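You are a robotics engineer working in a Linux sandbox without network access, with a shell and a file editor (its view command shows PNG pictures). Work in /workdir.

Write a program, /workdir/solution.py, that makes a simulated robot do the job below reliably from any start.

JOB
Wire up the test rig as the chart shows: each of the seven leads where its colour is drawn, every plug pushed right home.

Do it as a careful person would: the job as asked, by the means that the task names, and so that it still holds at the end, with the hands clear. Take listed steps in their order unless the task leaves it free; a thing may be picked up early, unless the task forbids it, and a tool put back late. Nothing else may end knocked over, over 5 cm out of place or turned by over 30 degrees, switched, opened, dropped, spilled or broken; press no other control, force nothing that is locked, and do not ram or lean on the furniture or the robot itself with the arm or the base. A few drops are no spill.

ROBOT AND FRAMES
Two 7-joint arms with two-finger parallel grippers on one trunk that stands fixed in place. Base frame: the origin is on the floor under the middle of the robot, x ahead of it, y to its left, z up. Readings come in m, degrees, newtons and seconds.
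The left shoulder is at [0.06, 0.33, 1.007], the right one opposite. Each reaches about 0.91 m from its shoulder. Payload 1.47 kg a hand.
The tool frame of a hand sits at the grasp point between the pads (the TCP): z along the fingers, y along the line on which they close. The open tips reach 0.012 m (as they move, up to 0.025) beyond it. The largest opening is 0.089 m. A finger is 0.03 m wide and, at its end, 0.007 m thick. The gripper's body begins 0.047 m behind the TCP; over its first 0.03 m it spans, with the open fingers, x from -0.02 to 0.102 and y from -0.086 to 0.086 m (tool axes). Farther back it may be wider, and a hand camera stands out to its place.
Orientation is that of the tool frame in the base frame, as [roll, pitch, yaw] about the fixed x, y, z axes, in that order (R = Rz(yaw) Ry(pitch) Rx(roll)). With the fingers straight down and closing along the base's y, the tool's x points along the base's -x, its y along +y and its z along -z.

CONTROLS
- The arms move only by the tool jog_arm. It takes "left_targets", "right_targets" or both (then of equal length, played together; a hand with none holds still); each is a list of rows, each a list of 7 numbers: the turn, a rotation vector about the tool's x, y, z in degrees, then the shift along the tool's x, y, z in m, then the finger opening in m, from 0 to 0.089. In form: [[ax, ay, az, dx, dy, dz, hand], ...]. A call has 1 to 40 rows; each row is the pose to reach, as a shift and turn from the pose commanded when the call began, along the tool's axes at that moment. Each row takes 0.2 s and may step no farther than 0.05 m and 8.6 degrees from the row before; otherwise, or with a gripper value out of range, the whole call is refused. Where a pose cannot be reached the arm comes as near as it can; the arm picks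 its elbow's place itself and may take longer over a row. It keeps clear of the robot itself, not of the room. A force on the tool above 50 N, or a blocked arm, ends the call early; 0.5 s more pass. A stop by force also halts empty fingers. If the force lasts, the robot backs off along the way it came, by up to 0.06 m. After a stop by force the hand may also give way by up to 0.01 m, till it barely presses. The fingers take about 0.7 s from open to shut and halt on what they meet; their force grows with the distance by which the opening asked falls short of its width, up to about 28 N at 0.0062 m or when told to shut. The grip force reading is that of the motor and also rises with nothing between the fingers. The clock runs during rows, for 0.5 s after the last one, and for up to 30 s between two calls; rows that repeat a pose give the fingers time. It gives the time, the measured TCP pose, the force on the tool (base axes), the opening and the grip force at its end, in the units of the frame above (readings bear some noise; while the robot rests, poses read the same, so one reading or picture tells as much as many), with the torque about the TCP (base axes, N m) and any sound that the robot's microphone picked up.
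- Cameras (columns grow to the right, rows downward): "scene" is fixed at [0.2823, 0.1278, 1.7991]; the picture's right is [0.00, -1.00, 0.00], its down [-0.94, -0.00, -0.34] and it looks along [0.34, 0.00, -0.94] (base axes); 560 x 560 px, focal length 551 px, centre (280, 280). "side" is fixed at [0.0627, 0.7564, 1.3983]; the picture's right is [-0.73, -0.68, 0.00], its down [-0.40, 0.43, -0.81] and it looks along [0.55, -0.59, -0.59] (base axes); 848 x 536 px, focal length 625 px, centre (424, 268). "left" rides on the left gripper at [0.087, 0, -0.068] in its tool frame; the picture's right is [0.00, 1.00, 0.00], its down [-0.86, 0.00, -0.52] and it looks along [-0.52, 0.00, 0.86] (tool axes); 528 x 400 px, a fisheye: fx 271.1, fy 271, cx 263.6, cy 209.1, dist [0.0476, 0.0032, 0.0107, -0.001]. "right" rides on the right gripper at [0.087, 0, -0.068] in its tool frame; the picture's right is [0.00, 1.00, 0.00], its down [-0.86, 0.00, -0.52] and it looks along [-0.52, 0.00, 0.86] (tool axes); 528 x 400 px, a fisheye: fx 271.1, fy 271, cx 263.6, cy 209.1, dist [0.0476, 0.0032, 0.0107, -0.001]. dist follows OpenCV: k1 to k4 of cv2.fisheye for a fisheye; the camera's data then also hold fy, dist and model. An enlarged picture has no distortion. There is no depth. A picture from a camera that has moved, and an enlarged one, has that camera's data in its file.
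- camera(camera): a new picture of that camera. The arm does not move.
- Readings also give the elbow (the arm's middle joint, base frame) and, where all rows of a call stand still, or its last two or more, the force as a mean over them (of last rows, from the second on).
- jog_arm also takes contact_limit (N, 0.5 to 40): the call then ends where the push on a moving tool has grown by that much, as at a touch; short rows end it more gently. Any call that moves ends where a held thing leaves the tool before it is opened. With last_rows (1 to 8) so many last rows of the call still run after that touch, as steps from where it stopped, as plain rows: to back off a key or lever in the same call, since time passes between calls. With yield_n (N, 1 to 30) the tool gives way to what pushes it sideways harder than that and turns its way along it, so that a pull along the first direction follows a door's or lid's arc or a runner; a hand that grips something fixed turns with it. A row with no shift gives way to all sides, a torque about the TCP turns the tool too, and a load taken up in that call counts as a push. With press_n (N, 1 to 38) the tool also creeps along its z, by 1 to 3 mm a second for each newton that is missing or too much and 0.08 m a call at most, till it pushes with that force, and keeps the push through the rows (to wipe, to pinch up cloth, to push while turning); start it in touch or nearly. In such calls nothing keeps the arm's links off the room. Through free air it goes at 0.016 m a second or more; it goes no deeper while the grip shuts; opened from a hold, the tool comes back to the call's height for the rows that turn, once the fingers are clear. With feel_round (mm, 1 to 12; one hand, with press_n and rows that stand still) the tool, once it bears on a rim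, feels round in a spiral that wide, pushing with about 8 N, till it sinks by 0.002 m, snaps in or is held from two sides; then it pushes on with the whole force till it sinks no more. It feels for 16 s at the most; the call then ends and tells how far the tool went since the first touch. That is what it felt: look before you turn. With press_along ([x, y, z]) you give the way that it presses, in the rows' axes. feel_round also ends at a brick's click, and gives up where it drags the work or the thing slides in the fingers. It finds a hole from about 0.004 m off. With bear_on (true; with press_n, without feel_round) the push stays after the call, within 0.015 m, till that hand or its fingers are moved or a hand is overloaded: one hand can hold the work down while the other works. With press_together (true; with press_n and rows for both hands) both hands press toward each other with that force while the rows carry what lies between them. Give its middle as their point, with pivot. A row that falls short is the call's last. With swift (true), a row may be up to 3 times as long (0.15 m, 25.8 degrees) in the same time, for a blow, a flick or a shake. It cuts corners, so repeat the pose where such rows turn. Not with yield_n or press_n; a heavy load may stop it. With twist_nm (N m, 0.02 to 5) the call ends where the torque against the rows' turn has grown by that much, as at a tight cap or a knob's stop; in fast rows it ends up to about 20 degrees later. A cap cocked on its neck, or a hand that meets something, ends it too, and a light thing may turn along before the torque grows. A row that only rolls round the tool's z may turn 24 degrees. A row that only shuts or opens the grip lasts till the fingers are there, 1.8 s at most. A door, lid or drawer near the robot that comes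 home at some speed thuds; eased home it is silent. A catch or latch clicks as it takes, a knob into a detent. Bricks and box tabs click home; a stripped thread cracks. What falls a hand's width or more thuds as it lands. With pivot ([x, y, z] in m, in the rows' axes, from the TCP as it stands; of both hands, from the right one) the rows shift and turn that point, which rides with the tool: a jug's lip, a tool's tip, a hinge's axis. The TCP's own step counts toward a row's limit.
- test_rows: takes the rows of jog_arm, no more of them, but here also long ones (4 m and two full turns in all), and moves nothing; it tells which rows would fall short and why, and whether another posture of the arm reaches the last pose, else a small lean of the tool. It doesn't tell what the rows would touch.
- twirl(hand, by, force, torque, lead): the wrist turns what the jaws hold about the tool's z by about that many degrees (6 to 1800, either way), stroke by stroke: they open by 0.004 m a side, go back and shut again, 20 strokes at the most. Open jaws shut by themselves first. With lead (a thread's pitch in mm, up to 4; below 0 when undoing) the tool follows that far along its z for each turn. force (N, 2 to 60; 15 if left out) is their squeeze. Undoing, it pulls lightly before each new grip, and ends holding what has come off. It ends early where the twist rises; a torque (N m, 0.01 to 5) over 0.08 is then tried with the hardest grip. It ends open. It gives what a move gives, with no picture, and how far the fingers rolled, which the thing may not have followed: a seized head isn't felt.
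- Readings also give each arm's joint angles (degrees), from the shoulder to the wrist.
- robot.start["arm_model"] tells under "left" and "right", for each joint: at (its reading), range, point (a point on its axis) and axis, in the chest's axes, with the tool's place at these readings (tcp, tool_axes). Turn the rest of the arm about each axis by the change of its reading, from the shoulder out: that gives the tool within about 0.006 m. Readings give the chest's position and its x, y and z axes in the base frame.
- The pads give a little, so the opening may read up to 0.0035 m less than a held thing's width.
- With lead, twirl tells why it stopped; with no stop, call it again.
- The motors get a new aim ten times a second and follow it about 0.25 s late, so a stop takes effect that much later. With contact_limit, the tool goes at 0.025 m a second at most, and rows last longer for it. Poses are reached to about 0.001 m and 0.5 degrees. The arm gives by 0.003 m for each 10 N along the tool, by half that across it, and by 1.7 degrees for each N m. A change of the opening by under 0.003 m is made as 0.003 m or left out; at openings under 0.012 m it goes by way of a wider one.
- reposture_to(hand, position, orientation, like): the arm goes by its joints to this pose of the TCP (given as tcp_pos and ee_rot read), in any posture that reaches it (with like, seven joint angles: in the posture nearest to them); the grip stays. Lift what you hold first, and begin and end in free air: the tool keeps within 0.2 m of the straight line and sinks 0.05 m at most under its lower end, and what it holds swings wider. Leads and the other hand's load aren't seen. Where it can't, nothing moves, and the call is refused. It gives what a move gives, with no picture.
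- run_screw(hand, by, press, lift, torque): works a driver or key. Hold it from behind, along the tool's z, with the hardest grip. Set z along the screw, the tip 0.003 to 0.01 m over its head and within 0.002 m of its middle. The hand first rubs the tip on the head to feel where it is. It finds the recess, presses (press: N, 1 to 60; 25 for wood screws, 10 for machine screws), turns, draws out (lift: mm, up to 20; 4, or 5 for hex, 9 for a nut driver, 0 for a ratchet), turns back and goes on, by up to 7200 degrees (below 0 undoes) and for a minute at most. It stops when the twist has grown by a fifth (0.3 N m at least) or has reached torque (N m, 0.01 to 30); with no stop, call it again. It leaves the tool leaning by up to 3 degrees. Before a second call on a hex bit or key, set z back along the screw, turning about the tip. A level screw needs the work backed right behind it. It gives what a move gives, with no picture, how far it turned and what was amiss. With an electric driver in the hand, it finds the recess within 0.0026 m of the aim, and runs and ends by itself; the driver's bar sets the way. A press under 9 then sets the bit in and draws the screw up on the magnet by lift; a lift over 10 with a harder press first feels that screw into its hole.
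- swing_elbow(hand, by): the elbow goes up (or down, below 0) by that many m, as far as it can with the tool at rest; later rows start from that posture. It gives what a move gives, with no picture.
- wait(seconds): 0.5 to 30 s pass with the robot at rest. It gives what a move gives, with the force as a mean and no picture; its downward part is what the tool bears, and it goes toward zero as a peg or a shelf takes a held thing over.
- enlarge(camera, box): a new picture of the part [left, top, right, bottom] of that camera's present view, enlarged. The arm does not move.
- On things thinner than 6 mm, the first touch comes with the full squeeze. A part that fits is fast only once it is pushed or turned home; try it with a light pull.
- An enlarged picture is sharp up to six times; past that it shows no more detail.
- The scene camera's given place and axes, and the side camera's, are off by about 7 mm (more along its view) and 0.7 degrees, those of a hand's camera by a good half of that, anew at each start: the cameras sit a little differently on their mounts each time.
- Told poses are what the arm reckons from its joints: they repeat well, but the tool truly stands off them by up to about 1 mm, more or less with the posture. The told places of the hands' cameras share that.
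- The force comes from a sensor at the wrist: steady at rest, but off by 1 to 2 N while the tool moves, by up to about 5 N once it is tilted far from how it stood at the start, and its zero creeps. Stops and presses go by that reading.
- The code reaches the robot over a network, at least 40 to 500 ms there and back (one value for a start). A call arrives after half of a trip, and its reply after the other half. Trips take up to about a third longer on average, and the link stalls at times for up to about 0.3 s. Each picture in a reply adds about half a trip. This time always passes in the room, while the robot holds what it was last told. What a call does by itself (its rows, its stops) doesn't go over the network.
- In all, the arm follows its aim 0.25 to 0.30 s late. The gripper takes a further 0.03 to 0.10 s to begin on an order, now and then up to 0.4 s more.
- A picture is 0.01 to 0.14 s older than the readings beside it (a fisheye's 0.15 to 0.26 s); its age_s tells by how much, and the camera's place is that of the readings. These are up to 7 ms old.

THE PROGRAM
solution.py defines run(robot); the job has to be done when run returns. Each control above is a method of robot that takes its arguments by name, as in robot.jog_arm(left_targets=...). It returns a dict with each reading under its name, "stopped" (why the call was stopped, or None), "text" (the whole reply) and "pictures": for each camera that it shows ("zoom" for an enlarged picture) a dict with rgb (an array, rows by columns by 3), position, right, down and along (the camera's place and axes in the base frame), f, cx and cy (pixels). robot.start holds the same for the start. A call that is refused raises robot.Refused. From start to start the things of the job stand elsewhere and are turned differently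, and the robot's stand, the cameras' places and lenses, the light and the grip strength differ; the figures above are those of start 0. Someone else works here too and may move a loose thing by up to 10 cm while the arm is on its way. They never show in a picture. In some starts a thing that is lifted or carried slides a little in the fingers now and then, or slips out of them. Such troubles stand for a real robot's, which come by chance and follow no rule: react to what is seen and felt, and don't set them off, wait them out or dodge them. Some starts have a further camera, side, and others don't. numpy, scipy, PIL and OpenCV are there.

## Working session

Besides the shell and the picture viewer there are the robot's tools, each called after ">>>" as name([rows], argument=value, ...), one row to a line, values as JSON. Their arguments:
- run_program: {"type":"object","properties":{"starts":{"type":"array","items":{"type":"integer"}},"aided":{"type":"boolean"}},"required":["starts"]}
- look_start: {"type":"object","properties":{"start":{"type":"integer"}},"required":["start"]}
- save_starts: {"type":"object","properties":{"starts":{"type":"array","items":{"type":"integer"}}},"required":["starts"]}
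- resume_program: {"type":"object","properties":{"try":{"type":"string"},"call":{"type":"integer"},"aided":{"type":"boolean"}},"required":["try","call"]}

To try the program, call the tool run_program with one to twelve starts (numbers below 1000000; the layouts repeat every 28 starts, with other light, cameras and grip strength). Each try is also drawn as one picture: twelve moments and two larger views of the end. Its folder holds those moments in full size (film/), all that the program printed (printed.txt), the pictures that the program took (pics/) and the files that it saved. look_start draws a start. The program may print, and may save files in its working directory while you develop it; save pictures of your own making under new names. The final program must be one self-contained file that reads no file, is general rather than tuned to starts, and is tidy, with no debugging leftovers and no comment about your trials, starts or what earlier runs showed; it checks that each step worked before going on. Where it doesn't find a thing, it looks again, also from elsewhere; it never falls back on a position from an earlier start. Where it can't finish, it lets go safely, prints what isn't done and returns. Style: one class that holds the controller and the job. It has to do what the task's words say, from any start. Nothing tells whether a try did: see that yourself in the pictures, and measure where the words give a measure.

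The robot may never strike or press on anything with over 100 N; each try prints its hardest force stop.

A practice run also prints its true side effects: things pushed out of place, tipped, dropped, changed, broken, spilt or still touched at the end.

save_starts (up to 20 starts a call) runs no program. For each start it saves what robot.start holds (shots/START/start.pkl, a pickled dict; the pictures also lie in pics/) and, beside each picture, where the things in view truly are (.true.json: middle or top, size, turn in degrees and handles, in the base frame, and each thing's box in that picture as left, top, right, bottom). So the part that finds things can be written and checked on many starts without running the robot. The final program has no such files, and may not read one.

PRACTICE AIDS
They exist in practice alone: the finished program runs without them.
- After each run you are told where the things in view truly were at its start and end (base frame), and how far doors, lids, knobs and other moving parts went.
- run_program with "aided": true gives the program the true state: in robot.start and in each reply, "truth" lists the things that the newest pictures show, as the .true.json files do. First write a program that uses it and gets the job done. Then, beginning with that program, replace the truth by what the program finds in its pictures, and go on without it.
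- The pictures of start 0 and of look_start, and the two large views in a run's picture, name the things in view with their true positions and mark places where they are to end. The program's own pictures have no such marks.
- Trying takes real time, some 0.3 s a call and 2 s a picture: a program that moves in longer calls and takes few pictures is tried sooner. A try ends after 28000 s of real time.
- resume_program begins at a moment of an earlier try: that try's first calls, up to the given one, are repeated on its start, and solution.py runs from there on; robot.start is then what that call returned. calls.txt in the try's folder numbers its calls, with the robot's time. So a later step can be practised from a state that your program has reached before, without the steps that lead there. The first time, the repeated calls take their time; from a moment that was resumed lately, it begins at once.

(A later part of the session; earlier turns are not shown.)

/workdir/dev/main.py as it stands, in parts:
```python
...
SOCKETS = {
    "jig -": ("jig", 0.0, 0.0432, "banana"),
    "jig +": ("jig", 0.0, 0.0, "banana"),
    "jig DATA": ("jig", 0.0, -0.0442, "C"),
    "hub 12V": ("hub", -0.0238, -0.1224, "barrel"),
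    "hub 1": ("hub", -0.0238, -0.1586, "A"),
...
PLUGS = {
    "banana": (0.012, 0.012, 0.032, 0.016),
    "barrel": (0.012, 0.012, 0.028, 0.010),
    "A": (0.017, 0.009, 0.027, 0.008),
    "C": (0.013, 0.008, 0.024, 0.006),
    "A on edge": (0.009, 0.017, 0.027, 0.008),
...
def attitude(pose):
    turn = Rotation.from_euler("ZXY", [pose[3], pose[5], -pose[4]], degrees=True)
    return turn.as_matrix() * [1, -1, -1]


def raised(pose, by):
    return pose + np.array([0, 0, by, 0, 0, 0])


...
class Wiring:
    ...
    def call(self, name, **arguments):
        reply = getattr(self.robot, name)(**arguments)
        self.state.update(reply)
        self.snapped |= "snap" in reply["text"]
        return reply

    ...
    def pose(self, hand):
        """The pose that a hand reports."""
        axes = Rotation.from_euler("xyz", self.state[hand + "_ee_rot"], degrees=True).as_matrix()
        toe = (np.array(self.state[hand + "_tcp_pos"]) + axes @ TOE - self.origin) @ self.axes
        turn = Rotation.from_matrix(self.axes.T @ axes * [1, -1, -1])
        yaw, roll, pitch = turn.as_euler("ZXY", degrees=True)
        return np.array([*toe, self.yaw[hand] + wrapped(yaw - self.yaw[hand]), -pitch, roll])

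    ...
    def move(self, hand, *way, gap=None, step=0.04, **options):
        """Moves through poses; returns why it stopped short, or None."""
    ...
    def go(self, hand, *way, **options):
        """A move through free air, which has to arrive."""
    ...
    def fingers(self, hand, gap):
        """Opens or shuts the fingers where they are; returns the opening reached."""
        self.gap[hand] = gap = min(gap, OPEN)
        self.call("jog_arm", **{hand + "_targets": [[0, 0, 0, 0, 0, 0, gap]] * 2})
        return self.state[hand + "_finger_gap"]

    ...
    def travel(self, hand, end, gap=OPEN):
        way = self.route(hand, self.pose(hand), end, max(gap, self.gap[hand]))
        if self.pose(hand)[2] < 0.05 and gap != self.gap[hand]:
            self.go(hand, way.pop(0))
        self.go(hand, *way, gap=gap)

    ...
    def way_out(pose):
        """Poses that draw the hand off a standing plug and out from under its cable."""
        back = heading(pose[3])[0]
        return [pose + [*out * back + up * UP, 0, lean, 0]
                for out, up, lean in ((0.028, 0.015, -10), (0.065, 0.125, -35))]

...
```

```bash
cd /workdir && sed -n 800,1110p dev/main.py; cat dev/dbg.py
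```

```text
            way = 0.035 * heading(plug["yaw"] + angle)[0]
            x, y, _ = (place + body[:, None] + np.linspace(0.3 * way, way, 5)).T
            if ((self.height(self.ground, x, y) <= place[2]) & (self.height(self.ground, x, y) >= 0)).all():
                x, y, _ = (place + way + body[:, None] + 0.025 * np.array([sideways, -sideways])).T
                ways.append((abs(angle) / 150 + 3 * (self.height(self.ground, x, y) > 0).mean()
                             + 1000 * self.clutter(plug["view"], litter, place + way, plug["yaw"], kind), way))
        for (cost, way), turn, lean, roll, aside in product(
                ways, (0, 90, 180, 270), (0, -15, 15), (0, -12, 12), (0, 0.35, -0.35, 0.7, -0.7)):
            pose = np.array([0, 0, 0, self.hand_yaw(hand, plug["yaw"] + turn), lean, roll], float)
            spots = self.outline(0) @ attitude(pose).T
            sole = spots[spots[:, 2] < spots[:, 2].min() + 0.0005]
            offset = aside * max(np.ptp(sole @ sideways) / 2, 0.004)
            pose[:3] = place + offset * sideways + PLUGS[kind][1] * UP - sole.mean(0)
            end = pose + [*way, 0, 0, 0]
            if self.fits(hand, pose, 0, table) and self.fits(hand, end, 0, table):
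                drags.append((cost + abs(lean) / 40 + abs(roll) / 20 + abs(aside) + abs(pose[3]) / 500
                              + np.sqrt(self.rests_on(plug, litter, raised(pose, -0.002), 0)[1]) / 3, pose, end))
        for _, pose, end in sorted(drags, key=lambda drag: drag[0])[:30:3]:
            if self.can_follow(hand, [raised(pose, 0.06), pose, end]):
                self.travel(hand, raised(pose, 0.02), 0)
                met = self.touch_down(hand, pose, -0.006)
                self.call("jog_arm", **self.rows(hand, self.steps(hand, [raised(end, met)], 0.002, 7)),
                          press_n=3, press_along=(-attitude(pose)[2]).tolist())
                self.go(hand, raised(self.pose(hand), 0.05))
                return True
        return False

    # ---------------------------------------------------------------- measuring a plug in the fingers

    @staticmethod
    def silhouette(kind, roll, slope, step):
        """Masks of the body and of the whole of an upright plug, with its tip in their middle."""
        width, thickness, length, tip = PLUGS[kind]
        turn = Rotation.from_euler("z", roll, degrees=True)
        body = turn.apply(list(product((-thickness / 2, thickness / 2), (-width / 2, width / 2),
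                                       (tip, tip + length))))
        rim = np.array([heading(yaw)[0] for yaw in range(0, 360, 30)])
        metal = turn.apply(rim * (*TIPS[kind][::-1], 0) / 2)
        parts = [body, np.vstack([metal + 0.001 * UP, metal + tip * UP]),
                 np.vstack([0.0037 * rim + (tip + length) * UP, 0.0028 * rim + (tip + length + 0.008) * UP])]
        size = np.rint(np.array([0.016, 0.064]) / step).astype(int)
        mask, masks = np.zeros(2 * size + 1, np.uint8), []
        for part in parts:
            flat = (part[:, ::2] - part[:, 1:2] * slope) / step + size
            cv2.fillConvexPoly(mask, cv2.convexHull(np.rint(flat[:, ::-1]).astype(np.int32)), 1)
            masks.append(mask.astype(np.float32))
        return masks[0], masks[-1]

    def fit_held(self, picture, pose, gap, kind, rolls):
        """The score, lean, tip and roll of the plug whose outline fits a picture of the fingers best."""
        step, eye, fits = 0.00025, picture["position"], []
        u, v = mesh(-0.045, 0.035, -0.07, 0.025, step)
        for pitch in range(-24, 31, 2):
            axes = attitude(pose) @ attitude([0, 0, 0, 0, 90 - SLANT - pitch, 0]).T
            plane = pose[:3] + points(u, 0, v) @ axes.T
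            sight = (pose[:3] - 0.02 * UP - eye) @ axes
            image = cv2.GaussianBlur(shades(sample(picture, plane)), (0, 0), 1.2)
            near, both = (self.hidden(eye, eye + far * (plane[::4, ::4] - eye), pose, gap).astype(np.uint8)
                          for far in (1, 2))
            disc = np.ones((3, 3), np.uint8)
            blind = cv2.dilate(near, disc) | cv2.morphologyEx(both, cv2.MORPH_GRADIENT, disc)
            shown = 1 - blind.repeat(4, 0).repeat(4, 1)[:len(u), :len(u.T)]
            edges = []
            for axis, window in enumerate(((13, 1), (1, 7))):
                change = np.linalg.norm(cv2.blur(np.gradient(image, axis=axis), window), axis=-1)
                edges.append(((change / (change + 0.02) - 0.4) * shown).astype(np.float32))
            for roll in rolls:
                body, whole = self.silhouette(kind, roll, sight[::2] / sight[1], step)
                score = sum(cv2.filter2D(edge, -1, np.maximum(*(abs(np.gradient(mask, axis=axis))
                                                                for mask in (body, whole))),
                                         borderType=cv2.BORDER_CONSTANT) for axis, edge in enumerate(edges))
                score[(u < -0.018) | (u > 0.008) | (v > -0.016)] = -np.inf
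                cell = np.unravel_index(score.argmax(), score.shape)
                fits.append((score[cell] * step, 90 - SLANT - pitch, np.array([u[cell], 0, v[cell]]), roll))
        return max(fits, key=lambda fit: fit[0])

    def gauge(self, hand, kind):
        """Shows the held plug to the other hand's camera, and tells how it sits in the fingers.

        That is the lean at which it hangs upright, the way from the toe to its tip, and its roll.
        """
        side = SIDE[hand]
        self.travel(hand, self.station(0.53, 0.1 * side, 0.2, -12 * side, 90 - SLANT), 0)
        pose, gap = self.pose(hand), self.state[hand + "_finger_gap"]
        rolls = self.rolls(hand, kind)
        if not rolls:
            raise RuntimeError("the plug has slipped")
        picture = self.placed(self.photograph(OTHER[hand], pose[:3] - 0.02 * UP, 0.055))
        return self.fit_held(picture, pose, gap, kind, rolls)[1:]

    def rolls(self, hand, kind):
        """How a plug may be rolled between the fingers, going by their opening."""
        width, thickness = PLUGS[kind][:2]
        gap, corner = self.state[hand + "_finger_gap"], np.degrees(np.arctan2(thickness, width))
        for across, rolls in ((width, [0]), (thickness, [90]), (np.hypot(width, thickness), [corner, -corner])):
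            if abs(gap - across) < 0.0012:
                return rolls
        return []

    # ---------------------------------------------------------------- plugging in

    def slant_pose(self, hand, plug, behind):
        """The pose that grips a lying plug to push it in, with the toe that far behind its front."""
        toe = plug["place"] + (PLUGS[plug["kind"]][2] / 2 - behind) * heading(plug["yaw"])[0]
        return np.array([*toe, self.hand_yaw(hand, plug["yaw"]), -SLANT, 0])

    def socket_pose(self, hand, socket, lean, tip, roll):
        """The pose in which the tip of a held plug touches a socket, or None if there is no room."""
        width, thickness, _, length = PLUGS[SOCKETS[socket][3]]
        table, outline = self.obstacles(), self.outline(thickness if roll == 90 else width)
        for yaw in (0, 15, -15, 30, -30, 45, -45) if width == thickness else (-roll, 180 - roll):
            toe = self.sockets[socket] - Rotation.from_euler("z", yaw, degrees=True).apply(tip)
            pose = np.array([*toe, yaw, lean, 0])
            if (abs(yaw) <= 90 and self.in_reach(hand, pose, 0.015)
                    and self.clearance(raised(pose, 0.003 - length), outline, table) > 0):
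                return pose
        return None

    def reach_for(self, hand, pose, gap, highest):
        """Lowers the open fingers round a plug; returns how far above the pose they come to rest."""
        self.travel(hand, raised(pose, 0.025), gap)
        met = self.touch_down(hand, pose)
        if met > highest:
            raise RuntimeError("something lies under the fingers")
        return met

    def square_up(self, hand, kind, slant):
        """Grips a plug anew from the side till it no longer jams corner to corner."""
        width = PLUGS[kind][0]
        for roll in (12, -12):
            if len(self.rolls(hand, kind)) < 2:
                return
            askew = slant + [*0.008 * heading(slant[3])[0], 0, 0, roll]
            self.fingers(hand, width + 0.01)
            self.go(hand, raised(slant, 0.007), raised(askew, 0.009))
            self.touch_down(hand, raised(askew, 0.003))
            self.fingers(hand, self.fingers(hand, 0) + 0.0015)
            self.go(hand, raised(slant, 0.004))
            self.touch_down(hand, slant)
            self.fingers(hand, 0)

    def let_go(self, hand):
        self.fingers(hand, max(self.state[hand + "_finger_gap"], 0.012) + 0.008)
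        self.move(hand, raised(self.pose(hand), 0.05))

    def press(self, hand, tip, rows, **options):
        """Pushes the gripped plug down, with the hand giving way about its tip, and eases off."""
        self.gap[hand] = 0
        down = -attitude(self.pose(hand))[2]
        if not self.call("jog_arm", **{hand + "_targets": [[0, 0, 0, 0, 0, 0, 0]] * rows},
                         pivot=tip.tolist(), press_along=down.tolist(), **options)["stopped"]:
            self.move(hand, raised(self.pose(hand), -0.005), step=0.001, contact_limit=1)

    def push_in(self, hand, socket, mouth):
        """Pushes the gripped plug home from over its socket; tells whether it snapped in."""
        place, length = self.sockets[socket], PLUGS[SOCKETS[socket][3]][3]
        forward, sideways = heading(mouth[3])
        self.snapped = False
        self.travel(hand, raised(mouth, 0.03), 0)
        if self.move(hand, raised(mouth, 0.006), step=0.008):
            return False
        tip = TOE + (place - mouth[:3]) @ attitude(mouth)
        self.press(hand, tip, 3, press_n=24, feel_round=5)
        for fresh in range(4):
            pose = self.pose(hand)
            if not self.snapped and (mouth[2] - pose[2] < 0.4 * length or np.hypot(*(pose - mouth)[:2]) > 0.004):
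                return False
            if not (self.snapped or fresh):
                self.press(hand, tip, 8, press_n=27, yield_n=2)
                continue
            short = 0 if self.snapped else np.clip(length - mouth[2] + pose[2], 0, 0.005)
            toe = place - 0.011 * forward + (0.031 + short) * UP + ((pose[:3] - place) @ sideways) * sideways
            firm = np.array([*toe, mouth[3], 90 - SLANT, 0])
            self.fingers(hand, self.state[hand + "_finger_gap"] + 0.004)
            self.move(hand, firm, step=0.005)
            before, snapped = self.pose(hand)[2], self.snapped
            self.press(hand, TOE + (place - toe) @ attitude(firm), 10, press_n=18 if snapped else 27, yield_n=2)
            if snapped and before - self.pose(hand)[2] < 0.001:
                break
        if self.snapped:
            self.filled[socket] = firm
        return self.snapped

    @staticmethod
    def way_out(pose):
        """Poses that draw the hand off a standing plug and out from under its cable."""
        back = heading(pose[3])[0]
        return [pose + [*out * back + up * UP, 0, lean, 0]
                for out, up, lean in ((0.028, 0.015, -10), (0.065, 0.125, -35))]

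    def deliver(self, hand, socket, slant):
        """Plugs in what the hand holds; if that fails, lays it down in the given pose."""
        trouble = "the plug did not go in"
        try:
            for _ in range(3):
                mouth = self.socket_pose(hand, socket, *self.gauge(hand, SOCKETS[socket][3]))
                if mouth is None:
                    raise RuntimeError("the plug sits badly in the fingers")
                if self.push_in(hand, socket, mouth):
                    break
                self.move(hand, raised(self.pose(hand), 0.03), step=0.005)
        except RuntimeError as error:
            trouble = str(error)
        if socket in self.filled:
            self.fingers(hand, self.state[hand + "_finger_gap"] + 0.007)
            self.go(hand, *self.way_out(self.pose(hand)), step=0.02)
            return
        if self.state[hand + "_finger_gap"] > 0.001:
            self.travel(hand, raised(slant, 0.04) - [*0.02 * heading(slant[3])[0], 0, 0, 0], 0)
            self.go(hand, raised(slant, 0.025))
            self.touch_down(hand, slant)
        raise RuntimeError(trouble)

    def take(self, hand, plug, socket):
        """Grips a plug where it lies and plugs it in; False if there is no room for that."""
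        kind, (_, thickness, _, tip) = SOCKETS[socket][3], PLUGS[plug["kind"]]
        roll = 0 if plug["kind"] == kind else 90
        behind = 0.022 if "phone" in socket and not roll else 0.028
        slant, gap = self.slant_pose(hand, plug, behind), PLUGS[kind][0] + 0.01
        litter, lowest = self.litter(plug["view"], plug), PLUGS[kind][1] - 0.007
        if not (plug["kind"].split()[0] == kind and self.fits(hand, slant, gap, self.obstacles())
                and self.socket_pose(hand, socket, 90 - SLANT, [-thickness / 2, 0, -behind - tip], roll) is not None
                and all(self.rests_on(plug, litter, slant, opening)[0] < lowest
                        for opening in (gap - 0.006, gap + 0.002))
                and self.can_follow(hand, [raised(slant, 0.06), slant, raised(slant, 0.1)])):
            return False
        met = self.reach_for(hand, slant, gap, thickness - 0.0055)
        self.fingers(hand, 0)
        self.square_up(hand, kind, raised(slant, met))
        if not self.rolls(hand, kind):
            raise RuntimeError("the fingers do not hold the plug alone")
        self.deliver(hand, socket, slant)
        return True

    def lay_anew(self, hand, socket):
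        """Pulls a plug, hoists its lead, lays the far end out on the table and plugs it in again."""
        side, pose, kind = SIDE[hand], self.filled[socket], SOCKETS[socket][3]
        near, far = self.way_out(pose)
        self.travel(hand, far, PLUGS[kind][0] + 0.01)
        self.go(hand, near, pose, step=0.02)
        self.fingers(hand, 0)
        if not self.rolls(hand, kind):
            self.fingers(hand, PLUGS[kind][0] + 0.01)
            self.go(hand, near, far, step=0.02)
            raise RuntimeError("the plug could not be gripped in its socket")
        del self.filled[socket]
        self.move(hand, raised(pose, 0.03), step=0.005)
        high = self.station(0.53, pose[1] - MIDDLE, 0.5, 0, 90 - SLANT)
        out = np.array([-0.02, MIDDLE + 0.36 * side, 0.5, 0, 30, 0])
        if not self.move(hand, raised(pose, 0.15), high, out, step=0.01, contact_limit=7):
            self.move(hand, raised(out, -0.22), step=0.02)
        self.deliver(hand, socket, np.array([-0.04, MIDDLE + 0.3 * side, 0, -30 * side, -SLANT, 0]))

    # ---------------------------------------------------------------- the job

    def attempt(self, hand, what, action, *arguments):
        """Runs a step; where it fails, says so and frees the hand."""
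        try:
            return action(hand, *arguments)
        except (RuntimeError, self.robot.Refused) as trouble:
            print(f"{what}: {trouble}")
            self.let_go(hand)
            return True

    def work_on(self, hand, colour, sockets, socket, used):
        """Plugs in a loose end, or moves it if it lies badly; False if it is not to be found or had."""
        kinds = {SOCKETS[name][3] for name in sockets if name not in self.filled}
        tether = self.sockets[next((name for name in sockets if name in self.filled), socket)]
        wide, plugs = self.find_plugs(hand, colour, kinds, SOCKETS[socket][3])
        plugs.sort(key=lambda plug: (plug["kind"] not in kinds, SIDE[hand] * plug["place"][1]))
        means = {"take": lambda plug: self.take(hand, plug, socket),
                 "shift": lambda plug: self.shift(hand, plug, wide, tether),
                 "nudge": lambda plug: self.nudge(hand, plug)}
        order = ["take", "shift", "nudge"] if plugs and plugs[0]["kind"] in kinds else ["take", "nudge", "shift"]
        for name, plug in product(sorted(order, key=lambda name: used[name] // 2), plugs):
            used[name] += 1
            if means[name](plug):
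                return True
            used[name] -= 1
        self.rest(hand)
        return False

    def wire(self, hand, colour, sockets):
        """Connects one lead."""
        for again in range(3):
            done = [name for name in sockets if name in self.filled]
            if again and len(done) == 1:
                self.attempt(hand, f"{colour} lead", self.lay_anew, done[0])
            for socket in sockets:
                used = Counter()
                for _ in range(6):
                    if socket in self.filled or not self.attempt(
                            hand, f"{colour} to {socket}", self.work_on, colour, sockets, socket, used):
                        break

    def run(self):
        self.survey()
        for hand, side in SIDE.items():
            self.travel(OTHER[hand], self.station(0.6, -0.19 * side, 0.25, 90 * side, 65))
            for colour, owner, sockets in LEADS:
                if owner == hand:
                    self.wire(hand, colour, sockets)
            for arm in SIDE:
                self.rest(arm)
        missing = [name for name in SOCKETS if name not in self.filled]
        print("Not plugged in: " + ", ".join(missing) if missing else "All leads are plugged in.")


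def run(robot):
    Wiring(robot).run()


import time as _time, pickle as _pickle, traceback as _tb, sys as _sys
def _callers(n=8):
    f=_sys._getframe(2); out=[]
    while f and len(out)<n: out.append(f.f_code.co_name); f=f.f_back
    return out
CAP=1700
class Dbg(Wiring):
    def __init__(s, robot):
        s.f=open('log.txt','w'); s.n=0; s.k=0; s.t0=_time.time(); s.tag='survey'
        super().__init__(robot)
    def log(s,*a):
        with np.printoptions(precision=4,suppress=True,linewidth=200): print(*a,file=s.f,flush=True)
    def call(s,name,**kw):
        if _time.time()-s.t0>CAP: raise KeyError('time cap')
        who=[f for f in _callers() if f not in('move','go','call','travel','attempt')][:2]
        try: r=super().call(name,**kw)
        except Exception as e: s.log('  REFUSED',name,who,e); raise
        s.n+=1
        h=kw.get('hand') or kw.get('camera') or ('left' if 'left_targets' in kw else 'right')
        if name in('camera','enlarge') or h not in SIDE:
            s.truth=r.get('truth'); return r
        p=s.pose(h)
        extra=[l for l in r['text'].split('\n') if not l.startswith(('clock','left_','right_','chest','left joints','right joints'))]
        s.log(f"  {s.n} t={r.get('clock'):.0f} {'<'.join(who)} {h[0]} [{p[0]*1e3:.1f} {p[1]*1e3:.1f} {p[2]*1e3:.1f} | {p[3]:.0f} {p[4]:.1f} {p[5]:.0f}] F={s.state[h+'_wrist_force']} gap={s.state[h+'_finger_gap']*1e3:.1f} q={[round(x) for x in s.state[h+'_joint angles']]}",*[e[:170] for e in extra if not e.startswith('stops so far')])
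        return r
    def can_follow(s,hand,way):
        tr=s.robot.test_rows; txt=['refused']
        class R:
            Refused=s.robot.Refused
            def test_rows(_,**k):
                r=tr(**k); txt[0]=r['text']; return r
        real,s.robot=s.robot,R()
        try: ok=super().can_follow(hand,way)
        finally: s.robot=real
        s.n+=1
        if not ok: s.log('  cannot follow',np.round(way[-1],2),txt[0][txt[0].find('(row'):][:70])
        return ok
    def photograph(s,hand,about=None,radius=None,tag=None):
        p=super().photograph(hand,about,radius); s.k+=1
        tag=tag or _callers()[0]
        d={k:v for k,v in p.items() if k!='rgb'}
        d.update(origin=s.origin,rig_axes=s.axes,mount=s.mount[hand],about=about,job=s.tag,filled=set(s.filled),truth=getattr(s,'truth',None),png=cv2.imencode('.png',p['rgb'])[1])
        _pickle.dump(d,open(f'p{s.k:03d}_{tag}.pkl','wb')); s.log(f'  pic {s.k} {tag}')
        return p
    def survey(s):
        super().survey(); s.log('RIG',s.origin,np.degrees(np.arctan2(s.axes[1,0],s.axes[0,0])),s.mount)
    def detect(s,*a):
        r=super().detect(*a)
        s.log('  detect',*[f"({p['place'][0]*1e3:.0f},{p['place'][1]*1e3:.0f},{p['place'][2]*1e3:.0f} {p['yaw']} {p['kind'][:3].replace(' o','e')} {p['score']:.2f})" for p in r]); return r
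    def _m(s,name,hand,plug,*a):
        s.log('>>',name,plug['kind'],np.round(plug['place']*1e3),plug['yaw'])
        r=getattr(super(),name)(hand,plug,*a)
        if not r: s.log('   no way')
        return r
    def take(s,*a): return s._m('take',*a)
    def shift(s,*a): return s._m('shift',*a)
    def nudge(s,*a): return s._m('nudge',*a)
    def lay_anew(s,*a): s.log('>> lay_anew',a[1]); return super().lay_anew(*a)
    def work_on(s,hand,colour,sockets,socket,used):
        if s.tag!=(colour,socket) or not used:
            s.tag=(colour,socket); s.log('==',colour,socket,'call',s.n,'real',round(_time.time()-s.t0))
        _pickle.dump({k:v for k,v in s.__dict__.items() if k in('origin','axes','mount','gap','yaw','filled','joints','n','k')},open(f'state_{s.n:04d}.pkl','wb'))
        if not hasattr(s,'lensed'): s.lensed=1; _pickle.dump(s.lens,open('lens.pkl','wb'))
        return super().work_on(hand,colour,sockets,socket,used)
    def take(s,hand,plug,socket):
        side=SIDE[hand]; p=s.station(0.53,0.1*side,0.2,-12*side,60)
        if not hasattr(s,'bg') or s.bg!=s.tag: s.bg=s.tag; s.photograph(OTHER[hand],p[:3]-0.02*UP,0.055,tag='back')
        s.sock=socket
        return s._m('take',hand,plug,socket)
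    def fit_held(s,picture,pose,gap,kind,rolls):
        hand=OTHER[picture['hand']]
        _pickle.dump((pose,gap,kind,rolls),open(f'p{s.k:03d}_gauge.arg','wb'))
        tr=''; w,t,L,tl=PLUGS[kind]; roll=rolls[0]; t=w if roll==90 else t
        tip=np.array([-t/2,0,-(0.022 if 'phone' in s.sock and not roll else 0.028)-tl])
        for x in s.truth or []:
            c=(np.array(x['centre'])-s.origin)@s.axes if 'plug' in x['name'] else 9
            if np.linalg.norm(c-pose[:3])<0.04: tr=f"true tilt {x['tilt']}"
        s.move(hand,pose+[0.015,0,0.015,0,0,0]); p2=s.pose(hand)
        s.photograph(picture['hand'],p2[:3]-0.02*UP,0.055,tag='second')
        _pickle.dump((p2,gap,kind,rolls),open(f'p{s.k:03d}_second.arg','wb'))
        r=(0,60,tip,roll)
        s.log(f'  held {r[0]*1e3:.0f} lean {r[1]:.0f} tip {r[2][0]*1e3:.1f} {r[2][2]*1e3:.1f} roll {r[3]:.0f}',tr)
        return r
_print=print
def print(*a,**k):
    if 'file' in k: return _print(*a,**k)
    _W.log('!!',*a)
    if str(a[0]).startswith(('Not plugged','All leads')): _print(*a)
def run(robot):
    global _W
    _W=w=Dbg(robot)
    try: w.run()
    except Exception: w.log(_tb.format_exc()); _print(_tb.format_exc()[-60:])
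    w.log('END real',round(_time.time()-w.t0))
def _truth(w,h,pt=None):
    w.call('camera',camera=h); P=w.pose(h)[:3] if pt is None else pt
    for t in w.truth or []:
        c=(np.array(t['centre'])-w.origin)@w.axes if 'plug' in t['name'] else 9
        if np.linalg.norm(c-P)<0.035: return f"rel {np.round((c-P)*1e3,1)} z {t['centre'][2]} tilt {t['tilt']}"
def _heard(r): return ' '.join(l[7:] for l in r['text'].split('\n') if l.startswith('heard'))
def _went(r): return ' '.join(l[l.find('['):] for l in r['text'].split('\n') if 'went' in l)
```

View /workdir/start0/pics/000_side.png

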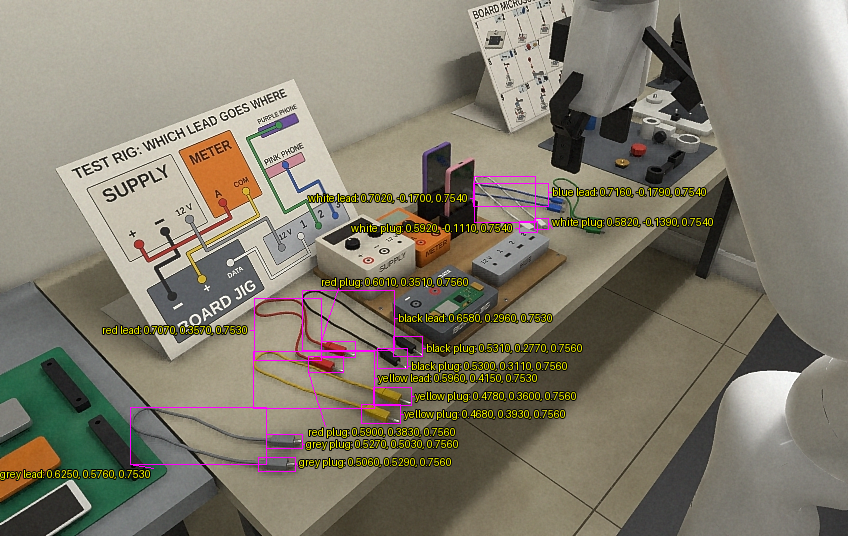

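```bash
cd /workdir && cat dev/x13.py; echo ------; cat dev/x11.py; echo -----; cat dev/mkexp.py; cat tmp/ev.sh; cat tmp/ed.py; ls runs
```

```text
def rel(w,h):
    w.call('camera',camera=h); P=w.pose(h)[:3]
    for t in w.truth or []:
        c=(np.array(t['centre'])-w.origin)@w.axes if 'plug' in t['name'] else 9
        if np.linalg.norm(c-P)<0.033 and abs((c-P)[1])<0.005: return c-P,t['tilt'],t['centre'][2]
    return np.zeros(3),-1,0
def exp(w):
    h='right'; w.yaw[h]=w.pose(h)[3]
    log=w.log; w.log=lambda *a:None
    o=w.origin.copy(); w.travel(h,np.array([-0.05,-0.2,0.2,0,50,0]))
    for x,y in product((0.466,0.516),(0.032,0.132,0.232)):
        out=[]
        for S in ('jig DATA','hub 1','hub 3'):
            ok=[]
            for lean in (60,66,72,78):
                p=np.array([*w.sockets[S]+[0.004+x-o[0],y-o[1],0.028],0,lean,0])
                ok.append('+' if w.can_follow(h,[raised(p,0.1),p]) else '-')
            out.append(''.join(ok))
        log(x,y,out)
    for S in SOCKS:
        place=w.sockets[S]; kind=SOCKETS[S][3]; W_,T_,L_,tip=PLUGS[kind]
        firm=np.array([*place+[0.011,0,0.030],0,60,0]); near,far=w.way_out(firm)
        w.travel(h,far,W_+0.008); w.go(h,near,firm,step=0.02)
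        for err in ERRS:
          for name,lean,depth,behind in VAR:
            g=np.array([*place+[depth or T_/2,0,behind],0,lean,0])
            w.move(h,g,step=0.005); w.fingers(h,0); home=w.pose(h)
            w.move(h,raised(home,0.016),step=0.004); r0,t0,_=rel(w,h)
            w.move(h,home+[err[0]*1e-3,err[1]*1e-3,tip+0.004,0,0,0]); w.snapped=False; t=w.state['clock']
            r=w.call('jog_arm',right_targets=[[0]*7]*3,press_n=24,feel_round=4,press_along=(-attitude(home)[2]).tolist()); t=w.state['clock']-t
            r1,t1,z=rel(w,h)
            log(S,name,err,f"t{t0}",_went(r),np.round((w.pose(h)-home)[:3]*1e3,1),f"{t:.0f}s slid {(r1-r0)[2]*1e3:.1f} t{t1} z{z}",'OK' if w.snapped else 'FAIL')
            if not r['stopped']: w.move(h,raised(w.pose(h),-0.003),step=0.001,contact_limit=1)
            for k in range(4):
                if w.snapped: break
                if z<=place[2]+w.origin[2]+(L_+tip)/2-0.002:
                    w.fingers(h,W_+0.006); w.move(h,raised(firm,0.003),step=0.005); w.fingers(h,0)
                else:
                    w.move(h,raised(w.pose(h),0.01),step=0.004); r1,t1,z=rel(w,h); p=w.pose(h)
                    sg=np.sign(r1[0]-r0[0]) or 1
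                    m=np.array([0,0,0,0,p[4]-sg*t1,0.0]); c=attitude(m)@(attitude(p).T@r1); m[:3]=place+(L_+tip)/2*UP+0.004*UP-c; m[1]=home[1]
                    w.move(h,m)
                r=w.call('jog_arm',right_targets=[[0]*7]*3,press_n=24,feel_round=4,press_along=(-attitude(w.pose(h))[2]).tolist())
                r1,t1,z=rel(w,h); log('    again',_went(r),t1,z,w.snapped)
                if not r['stopped']: w.move(h,raised(w.pose(h),-0.003),step=0.001,contact_limit=1)
            if not w.snapped: return
            w.fingers(h,W_+0.006)
        w.go(h,near,far,step=0.02)
SOCKS=['hub 1','jig DATA']
ERRS=[(1,0.5),(-1,-0.5),(2,-1),(-2,1)]
VAR=[('seated',60,0.010,0.028),('steep',72,0,0.0295),('now',60,0,0.0275)]
------
def seat(w,h,zero,limit):
    out=[]
    for i in range(10):
        F=(np.array(w.state[h+'_wrist_force'])-zero)@w.axes; p=w.pose(h)
        out.append(f"{F[2]:.0f}{'*' if w.snapped else ''}@{p[2]*1e3:.1f}")
        if F[2]>(limit if not w.snapped else 12): break
        dz=-0.003
        shift=np.array([*F[:2]*0.0004,dz])-0.3*dz*heading(p[3])[0]*(F[2]>2)
        w.call('jog_arm',**{h+'_targets':[[0,0,0,*shift@attitude(p),0]]*3})
    return ' '.join(out)
def exp(w):
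    h='right'; log=w.log; w.log=lambda *a:None
    rng=np.random.default_rng(int(w.origin[0]*1e6))
    w.travel('left',w.station(0.6,0.19,0.25,-90,65))
    col,kind,S='white','C','jig DATA'
    def lying():
        w.aim(h,np.array([0,-0.38,0]),0.3,[60,30,90]); w.call('camera',camera=h)
        for t in w.truth:
            if t['name']==col+' plug' and abs(t['size'][0]-PLUGS[kind][0])<0.001:
                c=(np.array(t['centre'])-w.origin)@w.axes; yaw=t['yaw']+90
                log('   lies',np.round(c*1e3),yaw,t['tilt'])
                return dict(kind=kind,place=c*[1,1,0]-heading(yaw)[0]*PLUGS[kind][3]/2,yaw=yaw)
    home=None
    for i in range(12):
        if _time.time()-w.t0>800: break
        sl,behind,mode=[(30,0.027,'feel'),(45,0.022,'own'),(45,0.022,'feel'),(30,0.027,'own')][i%4]
        plug=lying()
        if plug is None: log('not seen'); break
        slant=w.slant_pose(h,plug,behind); slant[4]=-sl
        try: met=w.reach_for(h,slant,0.023,0.003)
        except RuntimeError as e: log(e); break
        g=w.fingers(h,0)
        mouth=np.array([*w.sockets[S]+[0.004,0,behind+0.006],0,90-sl,0])
        err=rng.normal(0,0.0008,2); m=mouth+[*err,0,0,0,0]
        w.travel(h,raised(m,0.02),0); w.move(h,raised(m,0.004)); t0=_truth(w,h); w.snapped=False
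        zero=np.array(w.state[h+'_wrist_force']); down=(-attitude(m)[2]).tolist()
        if mode=='feel':
            r=w.call('jog_arm',right_targets=[[0]*7]*3,press_n=14,feel_round=3,press_along=down); info=_went(r)
        else:
            w.move(h,raised(m,-0.004),step=0.0007,contact_limit=2); p=w.pose(h); z0=p[2]; info=f"touch {np.round((p-mouth)[:3]*1e3,1)}"
            for turn in (1,-1):
                k=np.arange(1,41); rad=0.0025*np.minimum(np.sqrt(k/36),(40-k)/4); ang=turn*np.sqrt(k/36)*2*np.pi*4
                rows=[[0,0,0,*np.array([r*np.cos(a),r*np.sin(a),0])@attitude(p),0] for r,a in zip(rad,ang)]
                w.call('jog_arm',right_targets=rows,press_n=3,press_along=down); p=w.pose(h); info+=f" sank {(z0-p[2])*1e3:.1f}"
                if z0-p[2]>0.0012 or w.snapped: break
        p=w.pose(h); t1=_truth(w,h); s1=w.snapped
        s=seat(w,h,zero,22)
        log(sl,mode,f"g{g*1e3:.1f} met {met*1e3:.1f} err",np.round(err*1e3,1),t0,'|',info,np.round((p-mouth)[:3]*1e3,1),'SNAP' if s1 else '',t1[t1.find('z'):] if t1 else None,'|',s,'|','OK' if w.snapped else 'FAIL')
        w.move(h,raised(w.pose(h),-0.003),step=0.001,contact_limit=1)
        w.move(h,raised(w.pose(h),0.03),step=0.005)
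        put=np.array([-0.06,-0.36,0,20,-sl,0]); w.travel(h,raised(put,0.04)+[0.03,0.01,0,0,0,0],0); w.go(h,raised(put,0.02)); w.touch_down(h,put); w.let_go(h)
def run(robot):
    global _W
    _W=w=Dbg(robot)
    try: w.survey(); exp(w)
    except Exception: Dbg.log(w,_tb.format_exc())
-----
"""mkexp.py state.pkl exp.py : builds solution.py that resumes with the given state and runs exp(w)"""
import sys,pickle,base64,zlib,numpy as np
st=pickle.load(open(sys.argv[1],'rb'))
import os
if 'lens' not in st: st['lens']=pickle.load(open(os.path.dirname(sys.argv[1])+'/lens.pkl','rb'))
if isinstance(st['filled'],set): st['filled']=dict.fromkeys(st['filled'])
for h in st['lens']:
    st['lens'][h]=dict(st['lens'][h],rgb=np.zeros_like(st['lens'][h]['rgb']))
blob=base64.b64encode(zlib.compress(pickle.dumps(st))).decode()
src=open('/workdir/dev/main.py').read()+open('/workdir/dev/dbg.py').read()+open(sys.argv[2]).read()
src+=f'''
BLOB="{blob}"
def run(robot):
    import base64,zlib
    st=_pickle.loads(zlib.decompress(base64.b64decode(BLOB)))
    robot.start=dict(robot.start,pictures=st['lens'],arm_model={{h:dict(point=st['joints'][h]) for h in SIDE}})
    global _W
    _W=w=Dbg(robot); w.__dict__.update(st)
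    try: exp(w)
    except Exception: w.log(_tb.format_exc()); print(_tb.format_exc()[-600:])
    w.log('END real',round(_time.time()-w.t0))
'''
open('/workdir/solution.py','w').write(src)
#!/bin/bash
# ev.sh file [from to]: compact event view
W=400 /workdir/tmp/lg.sh "$1" ${2:-1} ${3:-\$} | grep -v -E 'aim<|let_go|back_off|pic [0-9]* (find_plugs|hover|survey)|rest<|reach_for<|^RIG' | sed -E 's/stops so far.*//; s/ t=[0-9]+//; s/<[a-z_]+//; s/  +/ /g; s/gap=/g/; s/, /,/g; s/^( detect (\([^)]*\) ?){1,2}).*/\1/' | cut -c1-${W:-140}
s=open('/workdir/dev/main.py').read()
def rep(a,b):
    global s
    assert s.count(a)>=1,a
    s=s.replace(a,b)
def between(a,b,new):
    global s
    i=s.index(a); j=s.index(b,i); s=s[:i]+new+s[j:]
def done():
    open('/workdir/dev/main.py','w').write(s)
    open('/workdir/solution.py','w').write(s+open('/workdir/dev/dbg.py').read())
    compile(s,'m','exec')
003_start0
004_start0
005_start0
006_start0
007_start0
008_start0
009_start0
010_start1
010_start2
010_start3
010_start4
011_start1
012_start0
012_start1
012_start2
012_start4
013_start2
014_start2
015_start0
015_start1
015_start2
015_start4
016_start4
017_start0
017_start1
017_start4
018_start1
019_start1
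020_start0
021_start0
021_start1
021_start2
021_start3
021_start4
021_start5
022_start5
023_start1
023_start3
023_start4
023_start5
023_start6
024_start5
025_start5
026_start5
027_start3
028_start3
029_start0
029_start2
029_start3
029_start6
029_start7
029_start8
030_start5
031_start5
```

```bash
cd /workdir && cat > dev/x14.py <<'EOF'
def rel(w,h):
    w.call('camera',camera=h); P=w.pose(h)[:3]
    for t in w.truth or []:
        c=(np.array(t['centre'])-w.origin)@w.axes if 'plug' in t['name'] else 9
        if np.linalg.norm(c-P)<0.033 and abs((c-P)[1])<0.005: return np.round((c-P)*1e3,1),t['tilt']
    return np.zeros(3),-1
def shove(w,h,A,shifts):
    return w.call('jog_arm',**{h+'_targets':[[0,0,0,*np.array(s)@A,0] for s in shifts]})
def exp(w):
    h='right'; w.yaw[h]=w.pose(h)[3]
    log=w.log; w.log=lambda *a:None
    w.travel(h,np.array([-0.05,-0.2,0.2,0,50,0]))
    for S in SOCKS:
        place=w.sockets[S]; kind=SOCKETS[S][3]; W_,T_,L_,tip=PLUGS[kind]
        firm=np.array([*place+[0.011,0,0.030],0,60,0]); near,far=w.way_out(firm)
        w.travel(h,far,W_+0.008); w.go(h,near,firm,step=0.02)
        g=np.array([*place+[T_/2,0,0.028],0,60,0])
        w.move(h,g,step=0.005); w.fingers(h,0); home=w.pose(h); A=attitude(home)
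        w.move(h,raised(home,0.02),step=0.004); log(S,rel(w,h))
        def st(): 
            d=w.pose(h)-home; F=(np.array(w.state[h+'_wrist_force'])-zero)@w.axes
            return f"[{d[0]*1e3:.1f} {d[1]*1e3:.1f} {(d[2]-tip)*1e3:.1f} l{d[4]:.1f} r{d[5]:.1f}] F({F[0]:.1f} {F[1]:.1f} {F[2]:.1f})"
        for dx,dy in OFFS:
            hov=home+[dx*1e-3,dy*1e-3,tip+0.002,0,0,0]
            w.move(h,hov,step=0.004); zero=np.array(w.state[h+'_wrist_force']); a=st(); w.snapped=False
            D=0.010; way=[[0,0,-0.001],[0,0,-0.002]]+[[-0.3*d,0,-0.002-d] for d in np.linspace(0,D,5)[1:]]
            shove(w,h,A,way+way[-1:]*2); b=st()
            shove(w,h,A,[np.array(s)-way[-1] for s in way[::-1]+[[0,0,0.004]]*2])
            log(f"{dx} {dy}",a[:a.find(']')+1],b,'SNAP' if w.snapped else '',*(rel(w,h) if dy==0 and dx in(1.2,0,-1.2) else ()))
        log(rel(w,h))
        w.move(h,raised(home,tip+0.002),step=0.004); w.snapped=False
        w.move(h,raised(home,tip+0.002)); zero=np.array(w.state[h+'_wrist_force']); shove(w,h,A,[[0,0,-0.002]]*2)
        out=[]
        for i in range(12):
            shove(w,h,A,[[-0.3*0.003,0,-0.003]]*3); out.append(st()+('*' if w.snapped else ''))
            if w.state[h+'_wrist_force'][2]-zero[2]>24: break
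        log(*out,sep='\n') if 0 else [log('   ',o) for o in out]
        log(rel(w,h))
        w.move(h,raised(w.pose(h),-0.003),step=0.001,contact_limit=1)
        w.fingers(h,W_+0.007); w.go(h,*w.way_out(w.pose(h)),step=0.02)
SOCKS=['jig DATA','hub 1']
OFFS=[(x,0) for x in (2.4,1.6,1.2,0.8,0.4,0,-0.4,-0.8,-1.2,-1.6,-2.4)]+[(0,y) for y in (1.6,1.2,0.8,-0.8,-1.2,-1.6)]
EOF
ls runs/021_start5/state_* | tr '\n' ' '; python dev/mkexp.py runs/021_start5/state_0290.pkl dev/x14.py
```

```text
runs/021_start5/state_0027.pkl runs/021_start5/state_0043.pkl runs/021_start5/state_0101.pkl runs/021_start5/state_0117.pkl runs/021_start5/state_0133.pkl runs/021_start5/state_0149.pkl runs/021_start5/state_0165.pkl runs/021_start5/state_0181.pkl runs/021_start5/state_0213.pkl runs/021_start5/state_0260.pkl runs/021_start5/state_0290.pkl runs/021_start5/state_0306.pkl runs/021_start5/state_0322.pkl runs/021_start5/state_0338.pkl 
```

>>> resume_program(try="021_start5", call=290, aided=true)

```text
start 5: the program ran to its end; ended at 894 s after 152 calls; force stops 0; side effects: none; picture: runs/032_start5/film.png
truly, at the start (base frame, m): black lead middle [0.708, 0.189, 0.753]; black plug middle [0.58, 0.203, 0.756], turned -89.0 degrees; black plug middle [0.58, 0.169, 0.756], turned -89.0 degrees; red lead middle [0.625, 0.293, 0.753]; red plug middle [0.497, 0.3, 0.756], turned -84.0 degrees; red plug middle [0.501, 0.266, 0.756], turned -84.0 degrees; yellow lead middle [0.707, 0.308, 0.753]; yellow plug middle [0.581, 0.338, 0.756], turned -95.0 degrees; yellow plug middle [0.578, 0.304, 0.756], turned -95.0 degrees; grey lead middle [0.71, 0.433, 0.753]; grey plug middle [0.584, 0.429, 0.756], turned -80.0 degrees; grey plug middle [0.59, 0.395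, 0.756], turned -80.0 degrees; white lead middle [0.713, -0.193, 0.756]; white plug middle [0.587, -0.196, 0.754], turned -60.0 degrees; white plug middle [0.603, -0.226, 0.754], turned -60.0 degrees; blue lead middle [0.664, -0.255, 0.752]
truly, at the end (base frame, m): black lead middle [0.663, 0.09, 0.842]; black plug middle [0.567, 0.125, 0.795], turned -90.0 degrees; black plug middle [0.667, 0.094, 0.831], turned 2.0 degrees; red lead middle [0.733, 0.074, 0.862]; red plug middle [0.667, 0.007, 0.803], turned 179.0 degrees; red plug middle [0.667, 0.128, 0.829], turned -89.0 degrees; yellow lead middle [0.669, 0.053, 0.857]; yellow plug middle [0.667, -0.031, 0.803], turned -180.0 degrees; yellow plug middle [0.567, 0.082, 0.795], turned -89.0 degrees; grey lead middle [0.592, 0.064, 0.871]; grey plug middle [0.543, -0.04, 0.794], turned -180.0 degrees; grey plug middle [0.667, 0.058, 0.83], turned -89.0 degrees; white lead middle [0.513, -0.026, 0.808]; white plug middle [0.542, -0.072, 0.802], turned -7.0 degrees; white plug middle [0.595, -0.067, 0.772], turned 132.0 degrees; blue lead middle [0.664, -0.255, 0.752]
```

```bash
cd /workdir && cat runs/032_start5/log.txt | cut -c1-150
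```

```text
jig DATA (array([ -5.7,   0.2, -20.2]), 3)
2.4 0 [2.3 0.0 1.7 l-0.0 r0.0] [1.9 0.1 0.2 l1.2 r0.4] F(-1.5 -1.1 13.8) 
1.6 0 [1.5 -0.3 1.9 l-0.0 r0.0] [1.0 0.0 -1.8 l1.0 r0.4] F(-0.2 -0.2 10.6) 
1.2 0 [1.6 -0.1 1.6 l-0.0 r0.0] [0.8 0.2 -2.0 l1.0 r0.4] F(-0.1 -0.9 10.8)  [ -6.6   0.1 -20.2] 1
0.8 0 [0.5 -0.2 2.7 l-0.0 r0.0] [-0.0 -0.1 -1.9 l1.0 r0.3] F(0.6 -0.4 10.3) 
0.4 0 [1.1 -0.5 1.7 l-0.0 r0.0] [0.2 -0.0 -1.9 l1.0 r0.3] F(0.2 -0.6 10.7) 
0 0 [-0.1 -0.6 1.9 l-0.0 r0.0] [-0.7 0.3 -1.9 l1.0 r0.2] F(0.7 -1.2 9.4)  [ -5.7  -0.1 -20.2] 3
-0.4 0 [-1.2 0.3 2.5 l0.0 r0.0] [-1.6 0.9 -2.0 l1.0 r0.2] F(0.2 -1.0 9.8) 
-0.8 0 [-0.4 -0.1 2.4 l0.0 r0.0] [-1.5 0.1 -2.3 l1.0 r0.2] F(0.9 -0.7 10.2) 
-1.2 0 [-1.1 0.4 2.5 l0.0 r0.0] [-1.4 0.2 -2.2 l1.0 r0.2] F(1.1 -0.7 10.1)  [ -5.5   0.1 -20.3] 5
-1.6 0 [-1.3 0.5 2.2 l-0.0 r0.0] [-2.4 0.8 -1.5 l1.1 r0.3] F(1.6 -0.8 10.5) 
-2.4 0 [-2.0 -0.1 1.2 l0.0 r0.0] [-3.4 0.0 -2.8 l1.0 r0.3] F(0.7 -0.3 10.4) 
0 1.6 [0.4 2.0 2.0 l0.0 r0.0] [-0.3 2.2 -0.3 l1.2 r0.3] F(-0.1 -2.1 12.0) 
0 1.2 [0.5 1.1 2.8 l-0.0 r0.0] [-0.7 1.2 -0.3 l1.2 r0.3] F(-0.3 -1.6 12.2) 
0 0.8 [-0.5 1.1 2.0 l0.0 r0.0] [-1.3 1.0 -0.5 l1.2 r0.4] F(-0.6 -1.0 12.0) 
0 -0.8 [0.1 -0.3 2.8 l-0.0 r0.0] [-0.6 -0.4 -0.5 l1.2 r0.4] F(-0.5 -1.6 12.4) 
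0 -1.2 [-0.3 -1.8 2.3 l0.0 r0.0] [-1.0 -1.5 -0.6 l1.4 r0.4] F(-0.1 -1.0 12.1) 
0 -1.6 [0.1 -1.1 1.9 l0.1 r0.0] [-0.4 -1.4 -0.8 l1.4 r0.4] F(-0.1 -1.1 12.7) 
(array([ -3.7,  -0.3, -19.2]), 12)
    [-0.4 -0.2 -0.8 l0.0 r0.0] F(0.2 -0.1 3.1)
    [-0.7 -0.2 -0.9 l0.4 r0.2] F(-0.5 -1.1 7.3)
    [-0.9 -0.3 -0.8 l0.9 r0.2] F(-0.1 -1.0 11.5)
    [-1.3 -0.1 -1.2 l1.1 r0.3] F(-1.3 -1.5 14.3)
    [-3.2 -0.3 -2.3 l1.3 r0.4] F(-3.3 -1.6 17.3)
    [-4.7 0.0 -4.0 l1.4 r0.5] F(-5.4 -2.7 19.4)
    [-6.6 0.1 -6.6 l1.5 r0.5] F(-8.3 -3.7 20.9)
    [-7.3 0.1 -7.6 l1.6 r0.5] F(-8.1 -3.2 22.8)
    [-7.3 0.1 -7.6 l1.7 r0.4] F(-8.2 -3.3 27.3)
(array([ -1. ,   0.2, -13.8]), 31)
hub 1 (array([ -5.5,   0.7, -19.7]), 1)
2.4 0 [2.4 -0.3 2.1 l0.0 r-0.2] [1.6 -0.0 0.9 l1.6 r0.7] F(-2.3 -1.4 20.1) 
1.6 0 [1.4 -0.2 2.4 l0.1 r-0.2] [-0.2 0.5 -3.2 l1.1 r0.1] F(-1.5 -0.2 11.8) 
1.2 0 [1.1 0.5 2.4 l0.1 r-0.1] [0.1 0.1 -3.1 l1.1 r0.1] F(0.2 -0.5 11.8)  [ -6.1   0.  -19.9] 1
0.8 0 [1.0 -0.2 2.4 l-0.1 r0.3] [0.3 -0.1 -3.1 l0.9 r0.6] F(0.6 -0.4 10.9) 
0.4 0 [0.2 -0.4 2.8 l0.1 r-0.2] [-0.2 -0.1 -2.9 l1.1 r0.2] F(1.2 -0.1 10.5) 
0 0 [0.5 0.2 2.3 l0.1 r-0.2] [-0.2 0.0 -3.0 l1.3 r0.2] F(3.0 0.2 11.4)  [ -5.6   0.1 -20. ] 1
-0.4 0 [-0.3 -0.3 2.7 l-0.1 r0.3] [-0.7 -0.1 -2.9 l1.1 r0.6] F(3.3 -0.2 9.8) 
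-0.8 0 [-0.6 0.5 2.6 l0.1 r-0.1] [-1.0 0.1 -3.1 l1.3 r0.2] F(3.3 0.6 10.9) 
-1.2 0 [-1.6 -0.0 2.5 l0.1 r-0.1] [-2.1 -0.2 -3.4 l0.9 r0.5] F(3.1 0.6 9.9)  [ -5.2   0.2 -19.3] 3
-1.6 0 [-1.5 -0.1 2.3 l0.0 r-0.3] [-2.1 0.0 -3.2 l1.1 r0.2] F(2.1 1.1 11.1) 
-2.4 0 [-2.4 0.4 2.3 l0.2 r0.4] [-3.0 0.1 -3.0 l1.3 r0.7] F(1.0 -0.7 10.7) 
0 1.6 [0.3 1.6 2.2 l-0.1 r-0.3] [-0.4 1.0 0.3 l1.4 r0.1] F(-1.8 -0.9 17.6) 
0 1.2 [0.3 1.1 1.7 l0.1 r-0.0] [-0.2 0.8 0.0 l1.6 r0.3] F(-1.6 -0.6 17.7) 
0 0.8 [0.5 1.0 2.1 l0.1 r0.0] [-0.7 0.8 -0.2 l1.5 r0.3] F(-0.2 -0.2 16.1) 
0 -0.8 [-0.3 -1.4 2.6 l-0.1 r0.1] [-0.5 -1.3 -0.1 l1.4 r0.4] F(-1.1 -0.9 16.0) 
0 -1.2 [1.0 -0.7 2.7 l0.1 r-0.3] [-0.0 -1.2 -0.1 l1.6 r-0.0] F(-0.6 -0.8 16.1) 
0 -1.6 [-0.4 -1.3 2.3 l-0.1 r0.1] [-0.9 -1.3 -0.0 l1.3 r0.4] F(-1.2 -0.8 16.2) 
(array([ -4.7,   0.4, -18.4]), 4)
    [-0.1 -0.4 -0.3 l0.6 r-0.1] F(-0.3 -0.1 5.4)
    [-0.3 -0.4 -0.3 l0.9 r-0.1] F(-1.2 -1.3 9.0)
    [-0.7 -0.5 -0.1 l1.4 r0.1] F(-0.8 -0.7 13.7)
    [-0.9 -0.6 -0.4 l1.8 r0.2] F(-1.6 -0.6 19.0)
    [-1.4 -0.5 -1.3 l2.2 r0.2] F(-1.5 -0.1 22.1)
    [-2.0 -0.4 -2.5 l2.5 r0.3] F(-2.1 -0.7 25.3)
(array([ -3.6,  -0.3, -16.9]), 9)
```

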